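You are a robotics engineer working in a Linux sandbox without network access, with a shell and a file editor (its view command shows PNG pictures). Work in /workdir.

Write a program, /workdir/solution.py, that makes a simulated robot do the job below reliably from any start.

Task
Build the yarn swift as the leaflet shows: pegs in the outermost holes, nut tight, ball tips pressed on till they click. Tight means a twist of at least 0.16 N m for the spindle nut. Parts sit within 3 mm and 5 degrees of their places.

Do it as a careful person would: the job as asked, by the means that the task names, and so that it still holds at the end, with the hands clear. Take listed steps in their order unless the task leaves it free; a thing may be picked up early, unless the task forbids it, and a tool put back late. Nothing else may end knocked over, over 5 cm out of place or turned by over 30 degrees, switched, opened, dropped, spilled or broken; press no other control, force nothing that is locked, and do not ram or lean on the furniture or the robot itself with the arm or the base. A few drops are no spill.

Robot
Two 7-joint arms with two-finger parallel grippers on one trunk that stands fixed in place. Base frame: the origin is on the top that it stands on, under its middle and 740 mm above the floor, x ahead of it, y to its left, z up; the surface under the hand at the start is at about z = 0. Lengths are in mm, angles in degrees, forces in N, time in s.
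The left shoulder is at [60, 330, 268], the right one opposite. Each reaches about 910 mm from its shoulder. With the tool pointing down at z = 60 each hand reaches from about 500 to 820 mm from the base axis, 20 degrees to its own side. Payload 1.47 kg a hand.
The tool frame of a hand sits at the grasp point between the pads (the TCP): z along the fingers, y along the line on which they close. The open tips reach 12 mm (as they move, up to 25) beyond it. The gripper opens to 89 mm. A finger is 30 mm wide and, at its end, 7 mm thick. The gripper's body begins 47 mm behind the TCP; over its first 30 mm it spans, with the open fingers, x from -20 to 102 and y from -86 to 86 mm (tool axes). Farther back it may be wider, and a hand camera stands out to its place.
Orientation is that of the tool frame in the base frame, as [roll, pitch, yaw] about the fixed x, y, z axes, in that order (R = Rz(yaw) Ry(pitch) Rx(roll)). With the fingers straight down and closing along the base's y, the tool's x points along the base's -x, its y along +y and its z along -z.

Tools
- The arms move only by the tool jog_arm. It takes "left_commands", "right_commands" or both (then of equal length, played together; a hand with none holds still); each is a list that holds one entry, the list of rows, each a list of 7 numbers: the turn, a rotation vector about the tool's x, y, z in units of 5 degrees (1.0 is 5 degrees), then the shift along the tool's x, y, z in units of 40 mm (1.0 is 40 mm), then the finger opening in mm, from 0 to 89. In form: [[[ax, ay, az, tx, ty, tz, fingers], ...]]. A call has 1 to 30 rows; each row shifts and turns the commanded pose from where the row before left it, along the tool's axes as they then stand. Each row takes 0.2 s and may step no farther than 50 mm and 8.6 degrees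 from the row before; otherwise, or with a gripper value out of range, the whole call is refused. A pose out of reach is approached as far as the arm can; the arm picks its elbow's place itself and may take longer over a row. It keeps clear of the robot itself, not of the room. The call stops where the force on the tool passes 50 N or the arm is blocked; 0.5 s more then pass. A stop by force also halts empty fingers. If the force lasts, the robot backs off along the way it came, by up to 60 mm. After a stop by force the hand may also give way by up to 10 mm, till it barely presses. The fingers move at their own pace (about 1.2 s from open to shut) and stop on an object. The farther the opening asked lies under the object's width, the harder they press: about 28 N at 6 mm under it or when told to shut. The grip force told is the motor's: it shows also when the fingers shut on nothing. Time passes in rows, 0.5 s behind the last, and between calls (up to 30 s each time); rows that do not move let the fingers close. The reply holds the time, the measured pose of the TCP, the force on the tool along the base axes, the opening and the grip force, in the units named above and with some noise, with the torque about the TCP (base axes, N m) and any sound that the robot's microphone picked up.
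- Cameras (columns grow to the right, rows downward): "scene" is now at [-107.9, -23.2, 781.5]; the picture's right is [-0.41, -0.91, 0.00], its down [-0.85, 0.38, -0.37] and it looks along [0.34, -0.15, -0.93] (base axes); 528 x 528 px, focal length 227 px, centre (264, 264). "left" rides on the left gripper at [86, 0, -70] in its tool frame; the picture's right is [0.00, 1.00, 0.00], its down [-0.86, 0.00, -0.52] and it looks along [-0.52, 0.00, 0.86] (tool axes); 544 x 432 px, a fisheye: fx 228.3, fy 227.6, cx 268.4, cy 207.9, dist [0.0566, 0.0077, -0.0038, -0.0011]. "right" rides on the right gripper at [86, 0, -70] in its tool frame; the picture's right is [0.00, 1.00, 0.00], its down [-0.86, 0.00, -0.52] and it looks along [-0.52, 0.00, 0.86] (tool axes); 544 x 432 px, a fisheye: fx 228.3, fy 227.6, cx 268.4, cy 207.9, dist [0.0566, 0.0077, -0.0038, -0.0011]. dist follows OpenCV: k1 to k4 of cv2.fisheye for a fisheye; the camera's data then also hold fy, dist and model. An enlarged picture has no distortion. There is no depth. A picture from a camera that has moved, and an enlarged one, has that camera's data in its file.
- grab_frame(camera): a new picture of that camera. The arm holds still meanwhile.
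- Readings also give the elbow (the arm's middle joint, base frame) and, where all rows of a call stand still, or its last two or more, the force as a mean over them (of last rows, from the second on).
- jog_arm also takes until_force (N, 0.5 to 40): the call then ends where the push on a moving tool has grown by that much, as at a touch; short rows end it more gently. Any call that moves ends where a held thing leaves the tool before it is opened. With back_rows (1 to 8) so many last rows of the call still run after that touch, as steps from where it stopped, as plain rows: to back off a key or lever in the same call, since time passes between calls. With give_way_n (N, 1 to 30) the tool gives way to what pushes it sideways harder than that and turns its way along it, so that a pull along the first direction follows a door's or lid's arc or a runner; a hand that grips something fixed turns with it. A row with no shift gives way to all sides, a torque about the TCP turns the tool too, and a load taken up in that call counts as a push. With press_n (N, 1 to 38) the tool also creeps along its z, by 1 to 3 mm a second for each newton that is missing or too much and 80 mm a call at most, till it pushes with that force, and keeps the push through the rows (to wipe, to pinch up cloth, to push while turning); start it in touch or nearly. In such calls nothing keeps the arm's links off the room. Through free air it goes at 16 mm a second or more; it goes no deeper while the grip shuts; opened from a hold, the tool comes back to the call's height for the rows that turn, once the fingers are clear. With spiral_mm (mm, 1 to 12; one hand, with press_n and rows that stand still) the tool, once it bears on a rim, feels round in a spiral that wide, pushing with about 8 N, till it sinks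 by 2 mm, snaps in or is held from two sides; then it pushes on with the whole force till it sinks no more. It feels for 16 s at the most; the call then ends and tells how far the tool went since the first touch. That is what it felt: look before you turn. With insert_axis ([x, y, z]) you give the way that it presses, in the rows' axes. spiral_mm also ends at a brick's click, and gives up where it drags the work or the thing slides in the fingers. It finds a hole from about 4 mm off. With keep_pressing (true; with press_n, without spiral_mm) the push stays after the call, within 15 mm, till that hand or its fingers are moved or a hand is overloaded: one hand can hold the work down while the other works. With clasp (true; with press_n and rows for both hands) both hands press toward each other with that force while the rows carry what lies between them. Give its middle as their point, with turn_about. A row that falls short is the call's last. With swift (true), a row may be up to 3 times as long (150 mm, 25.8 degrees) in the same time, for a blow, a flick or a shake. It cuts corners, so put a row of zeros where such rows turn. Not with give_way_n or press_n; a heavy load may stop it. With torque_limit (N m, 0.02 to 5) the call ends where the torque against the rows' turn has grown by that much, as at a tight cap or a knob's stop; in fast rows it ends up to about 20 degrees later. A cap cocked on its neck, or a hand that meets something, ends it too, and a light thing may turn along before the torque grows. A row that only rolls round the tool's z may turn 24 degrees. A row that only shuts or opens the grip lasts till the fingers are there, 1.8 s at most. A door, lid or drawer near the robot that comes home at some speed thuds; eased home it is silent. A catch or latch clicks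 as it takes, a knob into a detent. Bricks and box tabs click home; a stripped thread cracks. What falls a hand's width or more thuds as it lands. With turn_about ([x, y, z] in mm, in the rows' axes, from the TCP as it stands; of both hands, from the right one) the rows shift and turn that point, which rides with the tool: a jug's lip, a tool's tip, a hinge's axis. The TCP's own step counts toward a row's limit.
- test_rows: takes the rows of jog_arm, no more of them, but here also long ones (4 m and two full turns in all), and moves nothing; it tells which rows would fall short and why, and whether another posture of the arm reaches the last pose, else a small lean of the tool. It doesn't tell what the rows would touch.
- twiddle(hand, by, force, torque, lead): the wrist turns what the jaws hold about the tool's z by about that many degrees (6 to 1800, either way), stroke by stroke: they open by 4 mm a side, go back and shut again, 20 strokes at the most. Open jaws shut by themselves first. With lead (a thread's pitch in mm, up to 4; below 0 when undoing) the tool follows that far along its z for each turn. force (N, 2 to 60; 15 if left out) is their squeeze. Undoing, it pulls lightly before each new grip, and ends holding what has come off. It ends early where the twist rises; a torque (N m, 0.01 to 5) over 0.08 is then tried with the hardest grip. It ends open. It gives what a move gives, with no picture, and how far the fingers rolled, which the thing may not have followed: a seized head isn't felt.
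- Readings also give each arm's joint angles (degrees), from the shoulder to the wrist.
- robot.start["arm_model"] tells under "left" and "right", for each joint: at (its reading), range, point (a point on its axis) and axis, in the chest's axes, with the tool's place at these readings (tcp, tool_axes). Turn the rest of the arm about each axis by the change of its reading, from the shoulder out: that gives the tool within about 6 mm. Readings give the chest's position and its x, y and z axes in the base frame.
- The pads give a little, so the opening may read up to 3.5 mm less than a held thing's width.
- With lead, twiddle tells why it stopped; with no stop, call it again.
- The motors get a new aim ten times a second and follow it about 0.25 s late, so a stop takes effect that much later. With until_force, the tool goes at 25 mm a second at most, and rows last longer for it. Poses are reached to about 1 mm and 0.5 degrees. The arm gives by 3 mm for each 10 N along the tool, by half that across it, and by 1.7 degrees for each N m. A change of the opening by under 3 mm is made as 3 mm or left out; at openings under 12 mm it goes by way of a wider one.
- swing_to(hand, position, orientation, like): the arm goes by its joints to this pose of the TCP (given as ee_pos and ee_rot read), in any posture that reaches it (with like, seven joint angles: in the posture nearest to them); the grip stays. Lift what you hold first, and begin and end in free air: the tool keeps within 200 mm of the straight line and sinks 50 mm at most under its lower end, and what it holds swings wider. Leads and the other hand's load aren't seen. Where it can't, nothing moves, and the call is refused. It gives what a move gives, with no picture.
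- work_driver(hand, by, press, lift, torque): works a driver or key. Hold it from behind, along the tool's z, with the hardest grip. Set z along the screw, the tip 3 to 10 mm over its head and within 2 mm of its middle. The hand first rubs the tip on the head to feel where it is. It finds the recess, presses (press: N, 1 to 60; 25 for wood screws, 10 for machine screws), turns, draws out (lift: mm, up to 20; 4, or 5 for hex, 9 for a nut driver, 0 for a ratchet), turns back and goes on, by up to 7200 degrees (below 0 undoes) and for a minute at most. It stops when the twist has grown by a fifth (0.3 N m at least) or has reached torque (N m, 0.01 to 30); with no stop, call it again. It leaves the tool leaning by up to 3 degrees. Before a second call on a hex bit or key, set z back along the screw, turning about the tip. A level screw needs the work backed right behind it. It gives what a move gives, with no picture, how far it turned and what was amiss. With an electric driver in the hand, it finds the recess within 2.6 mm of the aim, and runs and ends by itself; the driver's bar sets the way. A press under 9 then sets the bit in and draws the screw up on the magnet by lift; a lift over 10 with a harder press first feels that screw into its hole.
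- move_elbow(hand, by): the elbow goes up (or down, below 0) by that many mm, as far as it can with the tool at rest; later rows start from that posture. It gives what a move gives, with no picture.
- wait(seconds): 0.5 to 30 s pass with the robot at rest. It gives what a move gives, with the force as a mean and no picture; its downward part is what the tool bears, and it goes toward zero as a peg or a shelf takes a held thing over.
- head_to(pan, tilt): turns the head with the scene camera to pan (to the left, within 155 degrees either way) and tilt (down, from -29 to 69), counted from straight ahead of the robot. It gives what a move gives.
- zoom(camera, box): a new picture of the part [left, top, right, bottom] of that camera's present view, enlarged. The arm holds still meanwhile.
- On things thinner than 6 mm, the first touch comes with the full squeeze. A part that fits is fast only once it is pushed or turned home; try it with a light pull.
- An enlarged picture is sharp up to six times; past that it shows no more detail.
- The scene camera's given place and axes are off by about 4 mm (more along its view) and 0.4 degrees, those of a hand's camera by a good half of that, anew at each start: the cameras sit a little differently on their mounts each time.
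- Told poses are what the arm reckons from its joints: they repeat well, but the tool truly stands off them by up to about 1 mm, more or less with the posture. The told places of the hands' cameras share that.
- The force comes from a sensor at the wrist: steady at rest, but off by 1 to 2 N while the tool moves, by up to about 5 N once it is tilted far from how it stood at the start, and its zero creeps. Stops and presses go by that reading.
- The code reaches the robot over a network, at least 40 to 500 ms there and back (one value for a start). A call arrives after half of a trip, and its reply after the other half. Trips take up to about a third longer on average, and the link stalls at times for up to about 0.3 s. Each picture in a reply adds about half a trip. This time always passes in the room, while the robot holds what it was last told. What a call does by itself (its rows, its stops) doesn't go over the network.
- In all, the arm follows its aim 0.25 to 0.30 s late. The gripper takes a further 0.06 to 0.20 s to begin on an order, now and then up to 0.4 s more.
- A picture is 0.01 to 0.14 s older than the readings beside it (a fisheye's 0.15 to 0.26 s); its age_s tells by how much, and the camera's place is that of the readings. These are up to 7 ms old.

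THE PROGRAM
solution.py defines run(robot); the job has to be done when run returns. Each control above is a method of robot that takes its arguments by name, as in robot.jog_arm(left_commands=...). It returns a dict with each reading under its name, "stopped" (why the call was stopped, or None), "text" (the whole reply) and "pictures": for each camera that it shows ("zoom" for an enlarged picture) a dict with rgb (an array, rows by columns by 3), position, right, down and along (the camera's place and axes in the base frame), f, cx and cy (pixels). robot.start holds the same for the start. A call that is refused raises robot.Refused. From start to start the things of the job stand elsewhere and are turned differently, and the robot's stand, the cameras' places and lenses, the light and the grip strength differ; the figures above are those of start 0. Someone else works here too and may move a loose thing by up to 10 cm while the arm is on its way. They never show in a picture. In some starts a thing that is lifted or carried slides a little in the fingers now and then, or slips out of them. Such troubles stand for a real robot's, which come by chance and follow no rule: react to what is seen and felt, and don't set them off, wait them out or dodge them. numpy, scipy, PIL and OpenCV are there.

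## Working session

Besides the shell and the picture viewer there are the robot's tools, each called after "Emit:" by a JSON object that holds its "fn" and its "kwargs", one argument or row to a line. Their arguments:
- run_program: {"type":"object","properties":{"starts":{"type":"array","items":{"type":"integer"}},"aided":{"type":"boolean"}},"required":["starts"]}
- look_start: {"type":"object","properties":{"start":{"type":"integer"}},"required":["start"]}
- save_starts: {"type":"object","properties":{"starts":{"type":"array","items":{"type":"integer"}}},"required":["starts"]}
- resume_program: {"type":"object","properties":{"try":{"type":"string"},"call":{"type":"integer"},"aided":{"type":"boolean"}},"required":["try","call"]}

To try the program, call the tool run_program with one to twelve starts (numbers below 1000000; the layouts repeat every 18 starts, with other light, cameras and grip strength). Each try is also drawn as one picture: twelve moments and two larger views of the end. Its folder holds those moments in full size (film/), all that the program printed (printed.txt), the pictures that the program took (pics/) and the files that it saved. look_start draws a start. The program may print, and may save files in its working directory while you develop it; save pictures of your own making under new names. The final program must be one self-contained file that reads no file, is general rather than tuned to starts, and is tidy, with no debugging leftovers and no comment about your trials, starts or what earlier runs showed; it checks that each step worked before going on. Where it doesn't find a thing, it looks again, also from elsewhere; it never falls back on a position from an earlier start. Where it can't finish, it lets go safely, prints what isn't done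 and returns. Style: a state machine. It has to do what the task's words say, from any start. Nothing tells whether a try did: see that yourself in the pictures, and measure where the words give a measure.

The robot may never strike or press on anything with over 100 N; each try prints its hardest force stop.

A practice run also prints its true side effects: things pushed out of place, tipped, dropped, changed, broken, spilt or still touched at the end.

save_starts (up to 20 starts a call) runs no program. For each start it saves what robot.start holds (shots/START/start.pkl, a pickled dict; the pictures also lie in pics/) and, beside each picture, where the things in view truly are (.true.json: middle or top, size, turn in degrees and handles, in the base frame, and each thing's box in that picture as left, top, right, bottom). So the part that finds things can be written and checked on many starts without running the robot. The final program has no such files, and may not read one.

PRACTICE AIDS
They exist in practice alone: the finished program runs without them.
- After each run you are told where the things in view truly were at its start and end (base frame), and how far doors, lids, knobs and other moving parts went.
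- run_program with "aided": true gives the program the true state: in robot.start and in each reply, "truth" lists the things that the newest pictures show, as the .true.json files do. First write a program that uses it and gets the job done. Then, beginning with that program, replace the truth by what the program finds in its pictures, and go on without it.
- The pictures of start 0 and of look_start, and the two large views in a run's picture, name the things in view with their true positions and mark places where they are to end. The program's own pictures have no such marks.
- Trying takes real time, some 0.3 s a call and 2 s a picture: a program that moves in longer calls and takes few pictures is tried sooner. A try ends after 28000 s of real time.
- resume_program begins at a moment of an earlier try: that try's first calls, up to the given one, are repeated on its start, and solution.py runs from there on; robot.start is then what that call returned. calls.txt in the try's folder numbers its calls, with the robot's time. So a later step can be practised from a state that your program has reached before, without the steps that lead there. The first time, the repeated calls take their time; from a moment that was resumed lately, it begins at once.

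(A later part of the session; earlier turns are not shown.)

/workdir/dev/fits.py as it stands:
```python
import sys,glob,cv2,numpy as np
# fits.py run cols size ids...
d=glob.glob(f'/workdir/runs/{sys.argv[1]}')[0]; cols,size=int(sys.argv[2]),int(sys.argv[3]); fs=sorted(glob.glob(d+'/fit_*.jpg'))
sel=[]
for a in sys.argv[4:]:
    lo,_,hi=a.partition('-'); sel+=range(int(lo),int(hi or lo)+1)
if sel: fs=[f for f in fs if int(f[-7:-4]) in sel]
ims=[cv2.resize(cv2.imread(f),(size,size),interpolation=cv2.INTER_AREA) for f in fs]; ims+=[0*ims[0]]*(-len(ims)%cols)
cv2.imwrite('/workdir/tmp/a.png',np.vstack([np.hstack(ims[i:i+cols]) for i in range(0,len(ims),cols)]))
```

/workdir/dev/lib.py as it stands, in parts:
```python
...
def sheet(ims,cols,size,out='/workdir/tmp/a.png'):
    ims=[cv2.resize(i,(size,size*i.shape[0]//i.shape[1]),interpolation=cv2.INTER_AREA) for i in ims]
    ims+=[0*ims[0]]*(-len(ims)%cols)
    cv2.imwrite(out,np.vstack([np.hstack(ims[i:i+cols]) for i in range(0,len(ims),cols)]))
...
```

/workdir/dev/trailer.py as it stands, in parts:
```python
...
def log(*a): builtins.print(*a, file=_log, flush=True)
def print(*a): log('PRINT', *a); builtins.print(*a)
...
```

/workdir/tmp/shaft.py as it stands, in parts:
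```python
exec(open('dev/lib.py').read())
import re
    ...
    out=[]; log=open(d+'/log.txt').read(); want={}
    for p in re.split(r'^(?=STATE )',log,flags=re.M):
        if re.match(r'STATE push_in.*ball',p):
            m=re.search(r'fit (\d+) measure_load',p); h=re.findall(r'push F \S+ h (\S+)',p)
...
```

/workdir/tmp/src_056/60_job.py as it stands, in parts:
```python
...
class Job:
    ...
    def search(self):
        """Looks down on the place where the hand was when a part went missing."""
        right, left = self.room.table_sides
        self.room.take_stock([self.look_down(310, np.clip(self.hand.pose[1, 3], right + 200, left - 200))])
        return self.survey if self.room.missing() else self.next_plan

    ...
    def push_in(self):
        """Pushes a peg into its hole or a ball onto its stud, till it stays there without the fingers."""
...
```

```bash
cd /workdir; for d in runs/056_*; do echo "== $d"; grep -E "^(LEAN|FIX|AIMOFF|PULL|TROUBLE)" $d/log.txt | sed -E "s/\[[-0-9., ]+\], ([0-9]+)\)/\1)/g" | cut -c1-110; done
```

```text
== runs/056_start101
TROUBLE the fingers did not close on the foot
TROUBLE the left hand was stopped: stopped in row 10 (left hand): the held thing left the tool; the commanded 
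LEAN 8 [ 0.5 -1.2  0. ] truth [(' peg', 1)]
LEAN 9 [-2.5 -4.6  0. ] truth [(' peg', 3)]
LEAN 9 [-0.3 -0.1  0. ] truth [(' peg', 0)]
LEAN 10 [-6.   3.5  0. ] truth [(' peg', 5)]
LEAN 10 [-1.7  1.1  0. ] truth [(' peg', 1)]
LEAN 11 [-0.1  0.1  0. ] truth [(' peg', 0)]
LEAN 12 [ 2.8 -1.8  0. ] truth [(' peg', 2), (' tip', 2)]
LEAN 12 [ 1.7 -1.1  0. ] truth [(' peg', 1), (' tip', 1)]
LEAN 13 [0.1 0.1 0. ] truth [(' peg', 0), (' tip', 3)]
FIX 0
LEAN 13 [0.1 0.2 0. ] truth [(' peg', 0), (' tip', 3)]
FIX 1
LEAN 13 [0.  0.1 0. ] truth [(' peg', 0), (' tip', 0)]
LEAN 14 [-0.3  0.   0. ] truth [(' peg', 0), (' tip', 0)]
AIMOFF [-2.4 -3.   0. ]
PULL False
TROUBLE the ball has caught on an edge
LEAN 15 [-0.1 -0.2  0. ] truth [(' peg', 0), (' tip', 0)]
== runs/056_start106
LEAN 8 [0.3 0.2 0. ] truth [(' peg', 0)]
LEAN 9 [-0.3 -1.   0. ] truth [(' peg', 0)]
LEAN 10 [ 0.1 -0.3  0. ] truth [(' peg', 0)]
LEAN 11 [-2.1  1.4  0. ] truth [(' peg', 2)]
LEAN 12 [0.5 0.2 0. ] truth [(' peg', 0), (' tip', 0)]
LEAN 13 [-0.1 -1.2  0. ] truth [(' peg', 1), (' tip', 1)]
LEAN 14 [0.6 0.  0. ] truth [(' peg', 0), (' tip', 0)]
AIMOFF [3. 0. 0.]
PULL False
TROUBLE the ball has caught on an edge
LEAN 15 [ 0.2 -0.   0. ] truth [(' peg', 0), (' tip', 0)]
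== runs/056_start120
TROUBLE the fingers did not close on the spacer
LEAN 8 [ 1.8 -0.6  0. ] truth [(' peg', 1)]
LEAN 9 [-0.5 -0.5  0. ] truth [(' peg', 1)]
LEAN 10 [-2.   1.7  0. ] truth [(' peg', 2)]
LEAN 10 [-0.5  0.9  0. ] truth [(' peg', 1)]
LEAN 11 [ 0.7 -1.5  0. ] truth [(' peg', 1)]
LEAN 12 [2.  0.6 0. ] truth [(' peg', 1), (' tip', 1)]
PULL True
LEAN 13 [1.4 0.7 0. ] truth [(' peg', 1), (' tip', 1)]
LEAN 14 [ 0.3 -0.1  0. ] truth [(' peg', 0), (' tip', 0)]
AIMOFF [-2.6  3.3  0. ]
TROUBLE the ball does not go home
TROUBLE the ball does not go home
LEAN 15 [ 0.2 -0.1  0. ] truth [(' peg', 0), (' tip', 0)]
== runs/056_start127
LEAN 8 [ 0.3 -0.3  0. ] truth [(' peg', 0)]
LEAN 9 [-4.4 -3.9  0. ] truth [(' peg', 4)]
LEAN 9 [-0.4  0.3  0. ] truth [(' peg', 0)]
LEAN 10 [ 0.1 -0.1  0. ] truth [(' peg', 0)]
LEAN 11 [-1.2 -1.1  0. ] truth [(' peg', 1)]
LEAN 12 [ 1.2 -1.   0. ] truth [(' peg', 1), (' tip', 1)]
LEAN 13 [-0.7  0.6  0. ] truth [(' peg', 1), (' tip', 1)]
LEAN 14 [0.6 0.7 0. ] truth [(' peg', 1), (' tip', 1)]
TROUBLE the fingers did not close on the ball
AIMOFF [ 2.5 -2.5  0. ]
LEAN 15 [-0.2  0.2  0. ] truth [(' peg', 0), (' tip', 0)]
== runs/056_start131
TROUBLE the foot is not where it was seen
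LEAN 8 [-0.3 -0.2  0. ] truth [(' peg', 0)]
LEAN 9 [-0.4 -0.7  0. ] truth [(' peg', 0)]
LEAN 10 [ 0.7 -0.1  0. ] truth [(' peg', 0)]
LEAN 11 [-3.2 -5.1  0. ] truth [(' peg', 4)]
LEAN 11 [-1.3 -2.4  0. ] truth [(' peg', 1)]
LEAN 11 [-1.   0.1  0. ] truth [(' peg', 0)]
LEAN 12 [0.8 1.7 0. ] truth [(' peg', 1), (' tip', 1)]
LEAN 13 [ 0.1 -0.1  0. ] truth [(' peg', 0), (' tip', 0)]
LEAN 14 [0.2 0.3 0. ] truth [(' peg', 0), (' tip', 1)]
AIMOFF [1.9 3.9 0. ]
PULL False
TROUBLE the ball has caught on an edge
PULL False
TROUBLE the ball has caught on an edge
LEAN 15 [-0.5  0.1  0. ] truth [(' peg', 0), (' tip', 0)]
== runs/056_start133
LEAN 8 [ 2.2 -1.   0. ] truth [(' peg', 1)]
LEAN 9 [-2.4  1.6  0. ] truth [(' peg', 2)]
LEAN 9 [-1.   0.4  0. ] truth [(' peg', 1)]
LEAN 10 [0.1 2.6 0. ] truth [(' peg', 2)]
LEAN 10 [0.  0.3 0. ] truth [(' peg', 0)]
LEAN 11 [-6.7  1.8  0. ] truth [(' peg', 4)]
LEAN 11 [-0.5  0.   0. ] truth [(' peg', 0)]
LEAN 12 [ 0.1 -0.2  0. ] truth [(' peg', 0), (' tip', 0)]
LEAN 13 [-1.  1.  0.] truth [(' peg', 1), (' tip', 1)]
PULL False
TROUBLE the ball has caught on an edge
PULL False
TROUBLE the ball has caught on an edge
LEAN 14 [0.3 0.  0. ] truth [(' peg', 0), (' tip', 0)]
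AIMOFF [ 1.  -2.7  0. ]
LEAN 15 [-0.1 -0.1  0. ] truth [(' peg', 0), (' tip', 0)]
TROUBLE the right hand was stopped: stopped in row 12 (right hand): the force on the tool changed by as much a
TROUBLE the right hand was stopped: stopped in row 12 (right hand): the force on the tool changed by as much a
TROUBLE the right hand was stopped: stopped in row 12 (right hand): the force on the tool changed by as much a
TROUBLE the right hand was stopped: stopped in row 12 (right hand): the force on the tool changed by as much a
== runs/056_start135
TROUBLE the foot is not where it was seen
LEAN 8 [-0.4 -0.2  0. ] truth [(' peg', 0)]
LEAN 9 [-1.5 -1.5  0. ] truth [(' peg', 1)]
LEAN 10 [ 1.3 -1.2  0. ] truth [(' peg', 1)]
LEAN 11 [-5.  -2.8  0. ] truth [(' peg', 4)]
LEAN 11 [-2.5 -1.1  0. ] truth [(' peg', 2)]
LEAN 11 [-0.8  0.3  0. ] truth [(' peg', 0)]
LEAN 12 [1.1 0.9 0. ] truth [(' peg', 1), (' tip', 1)]
LEAN 13 [-0.1 -0.4  0. ] truth [(' peg', 0), (' tip', 0)]
LEAN 14 [ 1.3 -0.7  0. ] truth [(' peg', 1), (' tip', 1)]
AIMOFF [1.9 3.1 0. ]
TROUBLE the ball does not go home
TROUBLE the ball is not in its place
TROUBLE the ball is not where it was seen
TROUBLE the fingers did not close on the ball
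TROUBLE the ball is not where it was seen
TROUBLE the ball is not where it was seen
TROUBLE the ball is not where it was seen
TROUBLE the ball is not where it was seen
TROUBLE the ball cannot be brought to its place from where it seems to lie
TROUBLE the ball cannot be brought to its place from where it seems to lie
TROUBLE the ball cannot be brought to its place from where it seems to lie
TROUBLE the ball cannot be brought to its place from where it seems to lie
== runs/056_start143
LEAN 8 [ 0.2 -1.   0. ] truth [(' peg', 1)]
LEAN 9 [-0.8  1.2  0. ] truth [(' peg', 1)]
TROUBLE the hole is not where it was
TROUBLE the hole is not where it was
TROUBLE the hole is not where it was
TROUBLE the hole is not where it was
TROUBLE the hole is not where it was
TROUBLE the hole is not where it was
TROUBLE the hole is not where it was
TROUBLE the hole is not where it was
TROUBLE the hole is not where it was
TROUBLE the hole is not where it was
TROUBLE the hole is not where it was
TROUBLE the hole is not where it was
== runs/056_start145
LEAN 8 [ 1.  -0.8  0. ] truth [(' peg', 1)]
LEAN 9 [-0.9 -2.5  0. ] truth [(' peg', 2)]
LEAN 9 [-0.1  0.1  0. ] truth [(' peg', 0)]
LEAN 10 [0.4 0.3 0. ] truth [(' peg', 0)]
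LEAN 11 [-0.8 -1.2  0. ] truth [(' peg', 1)]
LEAN 12 [ 2.2 -1.   0. ] truth [(' peg', 1), (' tip', 1)]
LEAN 13 [-0.3  0.2  0. ] truth [(' peg', 0), (' tip', 2)]
LEAN 14 [0.3 0.3 0. ] truth [(' peg', 0), (' tip', 0)]
AIMOFF [ 0.4 -4.2  0. ]
PULL False
TROUBLE the ball has caught on an edge
LEAN 15 [ 0.2 -0.1  0. ] truth [(' peg', 0), (' tip', 0)]
== runs/056_start90
LEAN 8 [ 1.  -1.5  0. ] truth [(' peg', 1)]
LEAN 9 [-1.1  0.9  0. ] truth [(' peg', 1)]
LEAN 10 [-0.3 -0.2  0. ] truth [(' peg', 0)]
LEAN 11 [-1.1 -1.3  0. ] truth [(' peg', 1)]
LEAN 12 [ 1.7 -1.1  0. ] truth [(' peg', 1), (' tip', 1)]
LEAN 13 [-1.4  0.9  0. ] truth [(' peg', 1), (' tip', 1)]
LEAN 14 [0.1 0.1 0. ] truth [(' peg', 0), (' tip', 0)]
AIMOFF [-0.5  2.6  0. ]
LEAN 15 [-0.1  0.1  0. ] truth [(' peg', 0), (' tip', 0)]
== runs/056_start97
LEAN 8 [-0.  -0.7  0. ] truth [(' peg', 0)]
LEAN 9 [-0.6  0.6  0. ] truth [(' peg', 1)]
LEAN 10 [-0.5  0.7  0. ] truth [(' peg', 1)]
LEAN 11 [-3.6  0.7  0. ] truth [(' peg', 2)]
LEAN 11 [-0.2 -0.3  0. ] truth [(' peg', 0)]
LEAN 12 [ 0.6 -0.1  0. ] truth [(' peg', 0), (' tip', 0)]
LEAN 13 [-0.8  0.8  0. ] truth [(' peg', 1), (' tip', 1)]
LEAN 14 [0.5 0.3 0. ] truth [(' peg', 0), (' tip', 0)]
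AIMOFF [0.9 3.4 0. ]
LEAN 15 [ 0.3 -0.   0. ] truth [(' peg', 0), (' tip', 2)]
== runs/056_start99
LEAN 8 [0.4 0.3 0. ] truth [(' peg', 0)]
LEAN 9 [-0.2 -0.1  0. ] truth [(' peg', 0)]
LEAN 10 [ 0.7 -1.   0. ] truth [(' peg', 1)]
LEAN 11 [-0.3 -0.1  0. ] truth [(' peg', 0)]
LEAN 12 [2.3 2.  0. ] truth [(' peg', 2), (' tip', 2)]
LEAN 12 [1.3 1.  0. ] truth [(' peg', 1), (' tip', 1)]
LEAN 13 [ 0.3 -0.4  0. ] truth [(' peg', 0), (' tip', 0)]
LEAN 14 [ 0.8 -1.1  0. ] truth [(' peg', 1), (' tip', 1)]
AIMOFF [3.6 0.9 0. ]
PULL False
TROUBLE the ball has caught on an edge
LEAN 15 [-0.2 -0.1  0. ] truth [(' peg', 0), (' tip', 1)]
```

```bash
cd /workdir; grep -h "^END" runs/056_*/log.txt | sed -E "s/\[[-0-9., ]+\], ([0-9None]+)\)/\1)/g" | tr -d "()'," | cut -c1-200; grep -n -B12 -m2 "TROUBLE the hole" runs/056_start143/log.txt | cut -c1-170
```

```text
END [base 0 foot 180 lumn 0 ring 0 ring 0  arm 0  arm 180  peg 0  peg 0  peg 0  peg 0  nut 0  tip 0  tip 0  tip 0  tip 0]
END [base 0 foot 180 lumn 0 ring 0 ring 0  arm 0  arm 180  peg 0  peg 0  peg 0  peg 0  nut 0  tip 0  tip 0  tip 0  tip 0]
END [base 0 foot 180 lumn 0 ring 0 ring 0  arm 0  arm 180  peg 0  peg 0  peg 0  peg 0  nut 0  tip 0  tip 0  tip 0  tip 0]
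END [base 0 foot 180 lumn 0 ring 0 ring 0  arm 0  arm 180  peg 0  peg 0  peg 0  peg 0  nut 0  tip 0  tip 0  tip 0  tip 0]
END [base 0 foot 180 lumn 0 ring 0 ring 0  arm 0  arm 180  peg 0  peg 0  peg 0  peg 0  nut 0  tip 0  tip 0  tip 0  tip 0]
END [base 0 foot 180 lumn 0 ring 0 ring 0  arm 0  arm 180  peg 0  peg 0  peg 0  peg 0  nut 0  tip 0  tip 0  tip 0  tip 0]
END [base 0 foot 180 lumn 0 ring 0 ring 0  arm 0  arm 180  peg 0  peg 0  peg 0  peg 0  nut 0  tip 0  tip 0  tip 0  tip 0]
END [base 0 foot 180 lumn 0 ring 0 ring 0  arm 0  arm 180  peg 0  peg 0  peg 1  peg 0  nut 0  tip 0  tip 0  tip 0  tip 1]
END [base 0 foot 180 lumn 0 ring 0 ring 0  arm 0  arm 180  peg 0  peg 0  peg 0  peg 0  nut 0  tip 0  tip 1  tip 0  tip 0]
END [base 0 foot 180 lumn 0 ring 0 ring 0  arm 0  arm 180  peg 0  peg 0  peg 1  peg 0  nut 0  tip 0  tip 1  tip 0  tip 1]
657-  428 784s jog_a l 2  [293.6 -14.2  94.8] [-180.   -15.   -23.1] F [-0.1 -0.1  0. ] T [ 2 -1  0] w 14.0 28.2
658-  fit 111 measure_load sup 0.77 n 158 at [299.9 -17.   22. ] d [ 0.4 -0.1  0. ] [0. 0. 0.]
659-  430 786s jog_a l 4  [293.8 -13.7 105.3] [-180.   -15.1  -23.2] F [ 0.  -0.2 -0.1] T [2 0 0] w 14.0 27.8
660-  431 788s jog_a l 10  [293.7 -14.3 165.2] [179.9 -15.  -23.1] F [-0.1 -0.2 -0.1] T [ 4 -1  0] w 14.0 27.6
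661-STATE bring call 431 built 10 peg
662-  432 790s swing l   [250.6  48.5 200. ] [-180.   -15.1  -23.1] F [ 0.1 -0.3 -0.1] T [3 1 0] w 14.0 27.9
663-  433 792s swing l   [474.  295.5 221.3] [-179.8  -15.1   44.2] F [ 0.  -0.2 -0.1] T [ 3 -1 -1] w 14.0 27.7
664-  fit 112 measure_load sup 0.82 n 171 at [477.8 300.8 149. ] d [-0.6  1.   0.4] [-0.   0.6  0. ]
665-  fit 113 best_fit sup 0.75 n 82 at [477.5 298.3  88. ] d [-1.1 -0.7  0. ] [ 0.   0.  -0.4]
666-  fit 114 best_fit sup 0.75 n 82 at [477.5 298.3  88. ] d [-1.1 -0.7  0. ] [ 0.   0.  -0.4]
667-  fit 115 best_fit sup 0.75 n 82 at [477.5 298.3  88. ] d [-1.1 -0.7  0. ] [ 0.   0.  -0.4]
668-  fit 116 locate sup 0.52 n 25 at [477.5 298.2  88. ] d [-0.  -0.1  0. ] [0. 0. 0.]
669:TROUBLE the hole is not where it was
--
672-  436 793s jog_a l 1  [473.4 295.  221.4] [-179.9  -15.    44.2] F [ 0.  -0.3 -0.1] T [3 1 0] w 14.0 27.7
673-  437 794s jog_a l 1  [473.4 295.  221.4] [-179.9  -15.    44.2] F [ 0.  -0.3  0. ] T [2 0 0] w 14.0 28.3
674-STATE measure_swift call 437 built 10 peg
675-  438 796s swing l   [303.3 201.5 240.2] [-180.    -0.1   29.3] F [ 0.  -0.4  0.1] T [5 1 1] w 14.0 28.0
676-  fit 117 turn_of sup 0.26 n 320 at [302.  200.5  70. ] d [-2.  -0.1  0. ] [0.  0.  0.4]
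677-STATE bring call 439 built 10 peg
678-  440 798s swing l   [474.2 294.7 220.6] [-179.9  -15.    44.2] F [-0.1 -0.3  0.1] T [3 0 0] w 14.0 27.8
679-  fit 118 measure_load sup 0.86 n 174 at [478.4 299.6 148.7] d [ 0.2 -0.4  0.5] [ 0.  -0.2  0. ]
680-  fit 119 best_fit sup 0.75 n 81 at [477.3 298.1  88. ] d [-1.3 -0.4  0. ] [ 0.   0.  -0.3]
681-  fit 120 best_fit sup 0.75 n 81 at [477.3 298.1  88. ] d [-1.3 -0.4  0. ] [ 0.   0.  -0.3]
682-  fit 121 best_fit sup 0.75 n 81 at [477.3 298.1  88. ] d [-1.3 -0.4  0. ] [ 0.   0.  -0.3]
683-  fit 122 locate sup 0.52 n 25 at [477.4 297.9  88. ] d [-0.  -0.1  0. ] [0. 0. 0.]
684:TROUBLE the hole is not where it was
```

```bash
cd /workdir; for s in 133 120; do echo == $s; awk '/built 16/{f=1} f' runs/056_start$s/log.txt | grep -E "STATE|fit|TROUBLE" | cut -c1-120 | head -24; done; echo; awk '/AIMOFF/{f=1} f' runs/056_start135/log.txt | grep -E "STATE|fit|TROUBLE|push F" | cut -c1-120 | head -90
```

```text
== 133
STATE measure_swift call 881 built 16 ball
  fit 210 turn_of sup 0.18 n 301 at [ 278.7 -281.2   70. ] d [2.8 0.5 0. ] [ 0.   0.  -0.1]
  fit 211 turn_of sup 0.10 n 578 at [ 276.5 -283.3    0. ] d [-1.1 -0.3  0. ] [ 0.  0. -0.]
STATE square_cross call 885 built 16 ball
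TROUBLE the right hand was stopped: stopped in row 12 (right hand): the force on the tool changed by as much as was aske
STATE recover call 888 built 16 ball
STATE measure_swift call 890 built 16 
  fit 212 turn_of sup 0.15 n 304 at [ 277.9 -281.4   70. ] d [2.2 1.  0. ] [ 0.   0.  -0.4]
  fit 213 turn_of sup 0.10 n 578 at [ 275.7 -283.1    0. ] d [-1.8 -0.7  0. ] [0.  0.  0.5]
STATE square_cross call 893 built 16 
TROUBLE the right hand was stopped: stopped in row 12 (right hand): the force on the tool changed by as much as was aske
STATE recover call 896 built 16 
STATE measure_swift call 898 built 16 
  fit 214 turn_of sup 0.20 n 304 at [ 277.7 -281.5   70. ] d [2.  1.1 0. ] [ 0.   0.  -0.3]
  fit 215 turn_of sup 0.06 n 578 at [ 277.7 -283.6    0. ] d [-0.1  0.3  0. ] [ 0.   0.  -0.1]
STATE square_cross call 901 built 16 
TROUBLE the right hand was stopped: stopped in row 12 (right hand): the force on the tool changed by as much as was aske
STATE recover call 904 built 16 
STATE measure_swift call 906 built 16 
  fit 216 turn_of sup 0.18 n 301 at [ 277.3 -281.2   70. ] d [2.  1.6 0. ] [ 0.   0.  -0.1]
  fit 217 turn_of sup 0.07 n 578 at [ 277.7 -283.1    0. ] d [-0.5  0.6  0. ] [0.  0.  0.1]
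STATE square_cross call 909 built 16 
TROUBLE the right hand was stopped: stopped in row 12 (right hand): the force on the tool changed by as much as was aske
STATE recover call 912 built 16 
== 120
STATE measure_swift call 896 built 16 ball
  fit 217 turn_of sup 0.40 n 299 at [ 267.6 -127.4   70. ] d [-0.5 -1.7  0. ] [0.  0.  0.4]
  fit 218 turn_of sup 0.13 n 578 at [ 266.  -125.6    0. ] d [-1.1 -1.5  0. ] [ 0.   0.  -0.2]
STATE square_cross call 900 built 16 ball
STATE measure_swift call 908 built 16 ball
  fit 219 turn_of sup 0.19 n 301 at [ 266.5 -126.7   70. ] d [ 0.3 -0.9  0. ] [0.  0.  0.3]
  fit 220 turn_of sup 0.13 n 579 at [ 266.9 -127.4    0. ] d [-0.9  0.6  0. ] [0.  0.  0.2]
STATE square_cross call 911 built 16 ball
STATE measure_swift call 919 built 16 ball
  fit 221 turn_of sup 0.20 n 301 at [ 266.9 -126.9   70. ] d [-0.  -1.2  0. ] [0.  0.  0.2]
  fit 222 turn_of sup 0.11 n 578 at [ 266.4 -127.6    0. ] d [-0.4  0.4  0. ] [ 0.   0.  -0.8]
STATE square_cross call 922 built 16 ball
STATE measure_swift call 930 built 16 ball
  fit 223 turn_of sup 0.15 n 306 at [ 265.1 -128.2   70. ] d [-0.3  1.   0. ] [ 0.   0.  -0.1]
  fit 224 turn_of sup 0.08 n 579 at [ 266.7 -127.5    0. ] d [-0.6  0.5  0. ] [0. 0. 0.]
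STATE square_cross call 933 built 16 ball
STATE measure_swift call 941 built 16 ball
  fit 225 turn_of sup 0.11 n 296 at [ 265.1 -126.6   70. ] d [1.1 0.  0. ] [0.  0.  0.1]
  fit 226 turn_of sup 0.08 n 578 at [ 267.3 -126.5    0. ] d [-1.7 -0.4  0. ] [ 0.   0.  -0.1]
STATE square_cross call 944 built 16 ball
STATE choose call 944 built 16 ball
STATE finish call 944 built 16 ball

STATE push_in call 730 built 15 ball
     push F 1.2 h 12.0 [ 2.3 -1.6] 
     push F 2.5 h 9.7 [-0.1  0.5] 
     push F 4.0 h 9.3 [-0.3  0.4] 
     push F 4.4 h 9.2 [0.  0.7] 
     push F 5.3 h 8.9 [0.2 0.5] 
     push F 5.2 h 8.2 [0.2 1. ] 
     push F 5.8 h 8.2 [-0.4  0.7] 
     push F 5.6 h 6.7 [-0.5  0.4] 
     push F 6.1 h 5.9 [-0.1 -0.6] 
     push F 5.2 h 4.6 [-0.1  0.1] 
     push F 5.6 h 3.9 [-0.1  0.1] 
  fit 188 measure_load sup 0.71 n 62 at [148.3 463.7 182.5] d [ 0.  -0.5  1.3] [0. 0. 0.]
  fit 189 beside_peg sup 0.50 n 26 at [147.7 464.  182.5] d [0.  0.7 0. ] [-0. -0.  0.]
STATE press_home call 747 built 15 ball
     push F 0.4 h 9.2 [ 1.4 -2. ] 
     push F 2.1 h 5.2 [-0.4  0.1] 
     push F 3.3 h 3.2 [-0.1  0.5] 
     push F 5.2 h 2.2 [1.  0.3] 
     push F 7.4 h 0.8 [0.3 0.4] 
     push F 9.5 h -0.3 [0.6 0.8] 
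     push F 11.8 h -1.9 [0.2 0.8] 
     push F 13.6 h -3.1 [0.1 0.2] 
     push F 16.4 h -3.6 [0.2 1.2] 
     push F 17.7 h -4.5 [0.1 0.8] 
     push F 18.9 h -4.9 [0.1 1. ] 
     push F 17.7 h -5.8 [-0.6  1.4] 
     push F 19.8 h -6.3 [0.3 0.3] 
TROUBLE the ball does not go home
STATE recover call 772 built 15 ball
STATE check call 775 built 15 ball
  fit 190 check sup 0.44 n 72 at [145.8 453.5 173.1] d [-11.1  -2.6  -9.4] [0. 0. 0.]
  fit 191 check sup 0.38 n 64 at [146.5 472.2 182.2] d [ 6.2  4.5 -0.3] [0. 0. 0.]
TROUBLE the ball is not in its place
STATE recover call 780 built 15 ball
STATE search call 782 built 15 
STATE measure_swift call 784 built 15 
  fit 192 turn_of sup 0.59 n 435 at [296.8 328.5  70. ] d [1.3 0.3 0. ] [0.  0.  0.1]
STATE square_cross call 787 built 15 
STATE measure_swift call 795 built 15 
  fit 193 turn_of sup 0.52 n 290 at [296.7 329.2  70. ] d [0.6 1.  0. ] [ 0.   0.  -0.5]
STATE square_cross call 798 built 15 
STATE choose call 798 built 15 
STATE approach call 798 built 15 ball
  fit 194 fit_rest sup 0.00 n 70 at [403.2 527.1   0. ] d [ 0.9 -2.9  0. ] [0. 0. 0.]
  fit 195 fit_rest sup 0.00 n 123 at [392.9 529.   17.3] d [-0.7 -1.1  1.6] [-0.1 -0.  -0. ]
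  fit 196 fit_rest sup 0.00 n 121 at [393.1 524.7  17.3] d [-0.3 -2.8  0.8] [0.1 0.  0. ]
  fit 197 fit_rest sup 0.00 n 72 at [391.4 523.3  17.3] d [ 0.6 -0.4 -1.5] [0.2 0.  0.1]
  fit 198 fit_rest sup 0.00 n 69 at [395.2 522.   17.3] d [-0.2 -0.7  0.4] [-0.  0. -0.]
  fit 199 fit_rest sup 0.00 n 71 at [397.5 520.2  17.3] d [-0.1 -0.8  0.2] [-0.  0. -0.]
  fit 200 fit_rest sup 0.00 n 70 at [399.3 518.8  17.3] d [ 0.2 -0.  -0.5] [-0.  0. -0.]
  fit 201 fit_rest sup 0.01 n 71 at [402.6 516.1  17.3] d [ 1.1 -0.3 -2.6] [0.1 0.  0. ]
  fit 202 fit_rest sup 0.01 n 70 at [405.5 516.8  17.3] d [ 0.9  0.4 -2.3] [-0.  0. -0.]
  fit 203 fit_rest sup 0.00 n 71 at [408.6 520.5  17.3] d [ 0.1 -0.7 -0.3] [-0.  0. -0.]
  fit 204 fit_rest sup 0.01 n 70 at [410.1 518.7  17.3] d [ 0.9  2.5 -2.3] [ 0.1 -0.   0. ]
  fit 205 fit_rest sup 0.00 n 72 at [411.8 520.6  17.3] d [ 0.7  3.5 -1.7] [0.3 0.  0.1]
  fit 206 fit_rest sup 0.00 n 121 at [417.6 522.4  17.3] d [ 2.1  3.5 -5.3] [0.3 0.  0.1]
  fit 207 fit_rest sup 0.00 n 120 at [417.6 525.5  17.3] d [ 1.6  4.6 -3.9] [ 0.8 -0.   0.3]
  fit 208 fit_rest sup 0.00 n 122 at [414.4 528.7  17.3] d [ 0.1  4.5 -0.2] [0.1 0.  0. ]
  fit 209 fit_rest sup 0.00 n 124 at [411.8 530.   17.3] d [-1.1  4.8  2.7] [0.1 0.  0.1]
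  fit 210 fit_rest sup 0.00 n 128 at [410.6 535.7  17.3] d [-0.5  2.   1.2] [0.3 0.  0.1]
  fit 211 fit_rest sup 0.00 n 131 at [409.4 532.9  17.3] d [-1.9  4.8  4.7] [ 0.1 -0.   0.1]
  fit 212 fit_rest sup 0.00 n 136 at [406.8 533.7  17.3] d [-2.4  3.4  6. ] [0.4 0.  0.1]
  fit 213 fit_rest sup 0.00 n 157 at [403.  534.4  17.3] d [-2.6  0.7  6.3] [0.3 0.  0.1]
  fit 214 fit_rest sup 0.00 n 135 at [398.6 536.4  17.3] d [-1.5 -1.9  3.8] [-0.1  0.  -0. ]
  fit 215 fit_rest sup 0.00 n 126 at [399.4 537.1  17.3] d [-1.3  1.   3.3] [0.1 0.  0. ]
  fit 216 fit_rest sup 0.00 n 128 at [397.7 531.4  17.3] d [-2.6 -2.3  6.4] [-0.2  0.  -0.1]
  fit 217 fit_rest sup 0.00 n 124 at [394.7 533.9  17.3] d [-1.  -0.5  2.5] [ 0.1 -0.   0. ]
  fit 218 fit_rest sup 0.00 n 122 at [391.6 532.1  17.3] d [-0.1 -0.9  0.2] [-0. -0. -0.]
  fit 219 fit_rest sup 0.00 n 126 at [397.  525.5  21.8] d [-1.3 -4.6  0.9] [-0. -0. -0.]
  fit 220 fit_rest sup 0.00 n 124 at [398.3 523.4  21.8] d [-1.1 -5.4  0.8] [-0.1 -0.  -0.1]
  fit 221 fit_rest sup 0.00 n 121 at [398.  522.1  21.8] d [ 0.7 -4.8 -0.5] [-0.1  0.  -0.1]
  fit 222 fit_rest sup 0.00 n 122 at [397.6 521.6  21.8] d [ 2.  -2.7 -1.4] [-0. -0. -0.]
  fit 223 fit_rest sup 0.00 n 121 at [399.6 520.8  21.8] d [ 2.  -2.3 -1.4] [-0. -0. -0.]
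  fit 224 fit_rest sup 0.00 n 123 at [401.9 521.3  21.8] d [ 1.4 -1.9 -1. ] [-0.1  0.  -0.2]
  fit 225 fit_rest sup 0.00 n 120 at [402.8 519.2  21.8] d [ 3.3 -0.5 -2.3] [-0.1 -0.  -0.1]
  fit 226 fit_rest sup 0.00 n 123 at [405.2 519.5  21.8] d [ 3.4 -0.1 -2.4] [-0.1  0.  -0.2]
  fit 227 fit_rest sup 0.00 n 120 at [409.4 524.7  21.8] d [ 1.1 -3.4 -0.8] [-0.  0. -0.]
  fit 228 fit_rest sup 0.00 n 120 at [408.5 521.2  21.8] d [ 3.1  1.9 -2.2] [0.  0.  0.1]
  fit 229 fit_rest sup 0.00 n 121 at [407.6 523.5  21.8] d [ 0.8  3.1 -0.6] [ 0. -0.  0.]
  fit 230 fit_rest sup 0.00 n 123 at [410.6 524.9  21.8] d [ 2.1  2.9 -1.4] [ 0. -0.  0.]
  fit 231 fit_rest sup 0.01 n 125 at [410.3 524.5  21.8] d [ 0.9  5.6 -0.6] [ 0.2 -0.   0.3]
  fit 232 fit_rest sup 0.00 n 130 at [410.3 531.7  21.8] d [ 1.   0.5 -0.7] [ 0. -0.  0.]
  fit 233 fit_rest sup 0.00 n 131 at [420.6 524.7  21.8] d [ 5.2 13.8 -3.6] [0.1 0.  0.1]
  fit 234 fit_rest sup 0.00 n 159 at [412.1 527.1  21.8] d [-1.7  9.   1.2] [ 0.  -0.   0.1]
  fit 235 fit_rest sup 0.00 n 163 at [406.  533.6  21.8] d [-1.6  1.4  1.1] [ 0. -0.  0.]
  fit 236 fit_rest sup 0.00 n 163 at [406.8 533.2  21.8] d [-2.2  3.5  1.5] [0.1 0.  0.2]
  fit 237 fit_rest sup 0.00 n 163 at [404.7 530.4  21.8] d [-5.4  2.5  3.8] [ 0.1 -0.   0.1]
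  fit 238 fit_rest sup 0.00 n 163 at [402.7 530.4  21.8] d [-5.5  0.4  3.8] [0. 0. 0.]
  fit 239 fit_rest sup 0.00 n 163 at [402.8 532.8  21.8] d [-3.9  1.8  2.8] [0. 0. 0.]
```

```bash
cd /workdir; python3 dev/fits.py 056_start143 4 380 112 115 116 117
```

```text
(no output)
```

View /workdir/tmp/a.png

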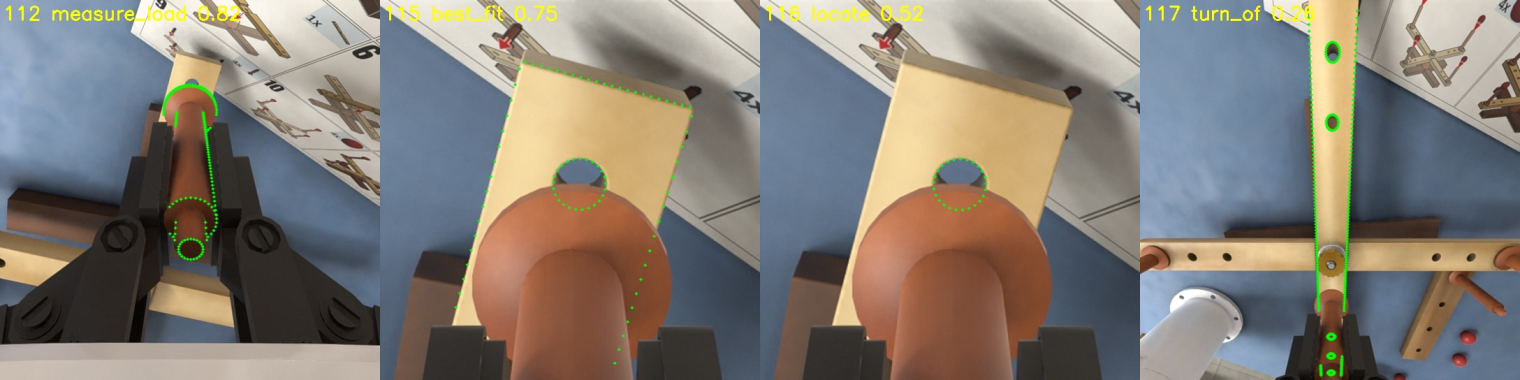

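```bash
cd /workdir; cat > tmp/v.py <<'E'
exec(open('dev/lib.py').read())
import re
ims=[]
for d in sorted(glob.glob('runs/056_*')):
    P=re.split(r'^(?=STATE )',open(d+'/log.txt').read(),flags=re.M)
    for i,p in enumerate(P):
        if re.match(r'STATE push_in.*ball',p):
            off='AIMOFF' in P[i-1]; m=re.search(r'fit (\d+) beside_peg sup (\S+).* d \[(.*?)\]',p); pull=re.findall(r'PULL (\w+)',p)
            bad='TROUBLE' in P[i+1] and 'press_home' in P[i+1][:20]
            if off or pull or bad or (m and (float(m[2])<.9 or abs(float(m[3].split()[1]))>.5)):
                sl=re.search(r'measure_load.* d \[(.*?)\]',p)
                print(d[-3:],p.split('\n')[0][14:],'OFF' if off else '',pull,'BAD' if bad else '',m and m.groups(),'slid',sl[1],'\n     ',' '.join(f'{a}/{b}{"r" if "rock" in c else ""}' for a,b,c in re.findall(r'push F (\S+) h (\S+)(.*)',p)),'\n     ',re.findall(r'tilts (\[.*?\])',p)[-3:],re.findall(r'tilts (\[.*?\])',P[i+1])[:2])
                if m:
                    im=cv2.imread(d+'/fit_%03d.jpg'%int(m[1])); cv2.putText(im,d[-3:]+(' BAD' if bad else '')+' '.join(pull),(4,520),0,1.3,(0,255,255),3); ims.append(im)
sheet(ims,5,300)
E
python3 tmp/v.py
```

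```text
101 call 908 built 15 ball OFF ['False']  None slid -0.   0.4 -0.1 
      0.6/12.5 3.5/10.2 3.8/9.4 4.8/9.3 5.7/8.8 6.1/8.6 7.1/8.5 6.7/8.2 
      ['[6]', '[6]', '[7]'] []
106 call 694 built 15 ball OFF ['False']  None slid -0.   0.3 -0.2 
      1.0/12.6 3.5/10.4 3.8/9.6 4.5/9.2 5.1/9.1 5.4/8.7 6.7/8.7 7.4/8.6 
      ['[5]', '[5]', '[6]'] []
120 call 637 built 13 ball  ['True']  ('186', '1.00', ' 0.  -2.4  0. ') slid 0.  0.2 3.4 
      0.9/11.8 3.0/9.9 3.8/8.5 4.4/8.4 5.5/8.1 4.6/7.6 6.2/7.8 6.9/6.9 8.5/6.1 9.0/5.0 7.0/1.8 
      ['[11]', '[13]', '[24]'] ['[23]', '[24]']
120 call 774 built 15 ball OFF [] BAD ('210', '0.56', ' 0. -0.  0.') slid 0.  0.1 2.  
      0.7/12.0 2.6/9.6 3.4/8.7 4.6/8.6 5.3/8.5 4.5/8.4 5.4/8.3 5.9/7.1 6.2/5.8 5.8/4.4 
      ['[2]', '[8]', '[14]'] ['[19]', '[29]']
127 call 608 built 13 ball  []  ('154', '0.88', ' 0.  -0.5  0. ') slid -0.   0.3 -0.2 
      0.4/11.6 2.3/9.4 3.3/8.1 4.6/8.0 4.3/7.0 5.6/5.9 6.6/5.5 8.5/4.5 9.7/4.2 
      ['[6]', '[6]', '[6]'] ['[4]', '[5]']
127 call 745 built 15 ball OFF []  ('230', '1.00', '0.  1.4 0. ') slid -0.  -0.3  2.5 
      0.8/12.2 2.6/10.0 3.8/8.9 4.3/8.7 4.6/8.5 6.0/8.2 6.5/8.0 6.9/6.4 3.8/1.5 
      ['[5]', '[12]', '[31]'] ['[30]', '[31]']
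131 call 799 built 15 ball OFF ['False']  ('190', '1.00', '-0.   5.2  0. ') slid  0.  -0.2  3.2 
      0.4/11.8 2.7/9.6 3.9/8.5 4.3/8.1 5.2/8.1 4.6/7.6 5.6/7.6 7.0/7.2 9.2/7.1 6.5/3.4 
      ['[6]', '[6]', '[16]'] []
131 call 826 built 15 ball  ['False']  ('197', '1.00', '0.  1.8 0. ') slid  0.  -0.  -0.5 
      0.5/12.1 2.4/8.4 2.9/7.5 3.1/6.0 3.5/5.1 4.4/4.8 4.7/4.1 
      ['[20]', '[20]', '[21]'] []
133 call 686 built 14 ball  ['False']  ('176', '0.96', ' 0.  -3.6  0. ') slid -0.   0.9  6.3 
      0.9/12.4 2.7/9.4 3.3/8.4 4.1/8.1 4.6/7.7 4.6/7.7 5.7/7.7 6.7/7.3 8.8/6.7 8.7/5.5 5.6/0.6 
      ['[6]', '[10]', '[25]'] []
133 call 711 built 14 ball  ['False']  ('183', '0.96', '-0.  -2.7  0. ') slid 0.  0.8 0.6 
      0.1/11.5 1.6/8.7 2.0/7.5 2.5/7.0 3.0/6.4 3.0/4.9 3.6/4.6 4.2/4.1 
      ['[24]', '[24]', '[24]'] []
133 call 828 built 15 ball OFF []  ('205', '1.00', '-0.   0.5  0. ') slid -0.  -0.   0.9 
      1.0/12.8 2.9/10.4 4.2/9.5 4.8/9.3 6.0/9.1 6.2/8.4 6.5/8.3 6.1/6.8 5.5/4.7 5.5/2.7 
      ['[18]', '[26]', '[27]'] ['[26]', '[26]']
135 call 730 built 15 ball OFF [] BAD ('189', '0.50', '0.  0.7 0. ') slid  0.  -0.5  1.3 
      1.2/12.0 2.5/9.7 4.0/9.3 4.4/9.2 5.3/8.9 5.2/8.2 5.8/8.2 5.6/6.7 6.1/5.9 5.2/4.6 5.6/3.9 
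      ['[22]', '[27]', '[31]'] ['[33]', '[49]']
145 call 719 built 15 ball OFF ['False']  None slid -0.  -0.4  0.9 
      0.8/12.4 2.7/10.3 4.3/9.5 4.2/9.3 5.1/9.0 5.6/8.9 7.0/8.7 7.2/8.5 
      ['[5]', '[5]', '[6]'] []
t90 call 703 built 15 ball OFF []  ('174', '1.00', ' 0. -0.  0.') slid  0.  -0.1  0.3 
      0.8/12.4 2.2/9.8 3.0/8.8 3.8/7.8 4.6/7.5 4.8/5.7 5.8/5.5 6.1/5.0 7.3/4.5 
      ['[5]', '[5]', '[5]'] ['[5]', '[6]']
t97 call 703 built 15 ball OFF []  ('179', '1.00', ' 0. -0.  0.') slid  0.  -0.2  0.3 
      1.2/12.1 2.7/9.7 3.5/8.8 3.8/8.4 4.6/8.1 6.2/7.5 7.5/7.0 8.4/6.5 9.8/6.1 9.3/4.3 
      ['[6]', '[6]', '[6]'] ['[5]', '[6]']
t99 call 694 built 15 ball OFF ['False']  None slid  0.  -0.9 -0.2 
      1.4/13.1 3.1/10.0 4.9/9.5 4.6/9.3 5.7/9.1 6.6/8.8 6.3/8.8 6.4/8.6 7.4/8.5 
      ['[6]', '[6]', '[6]'] []
```

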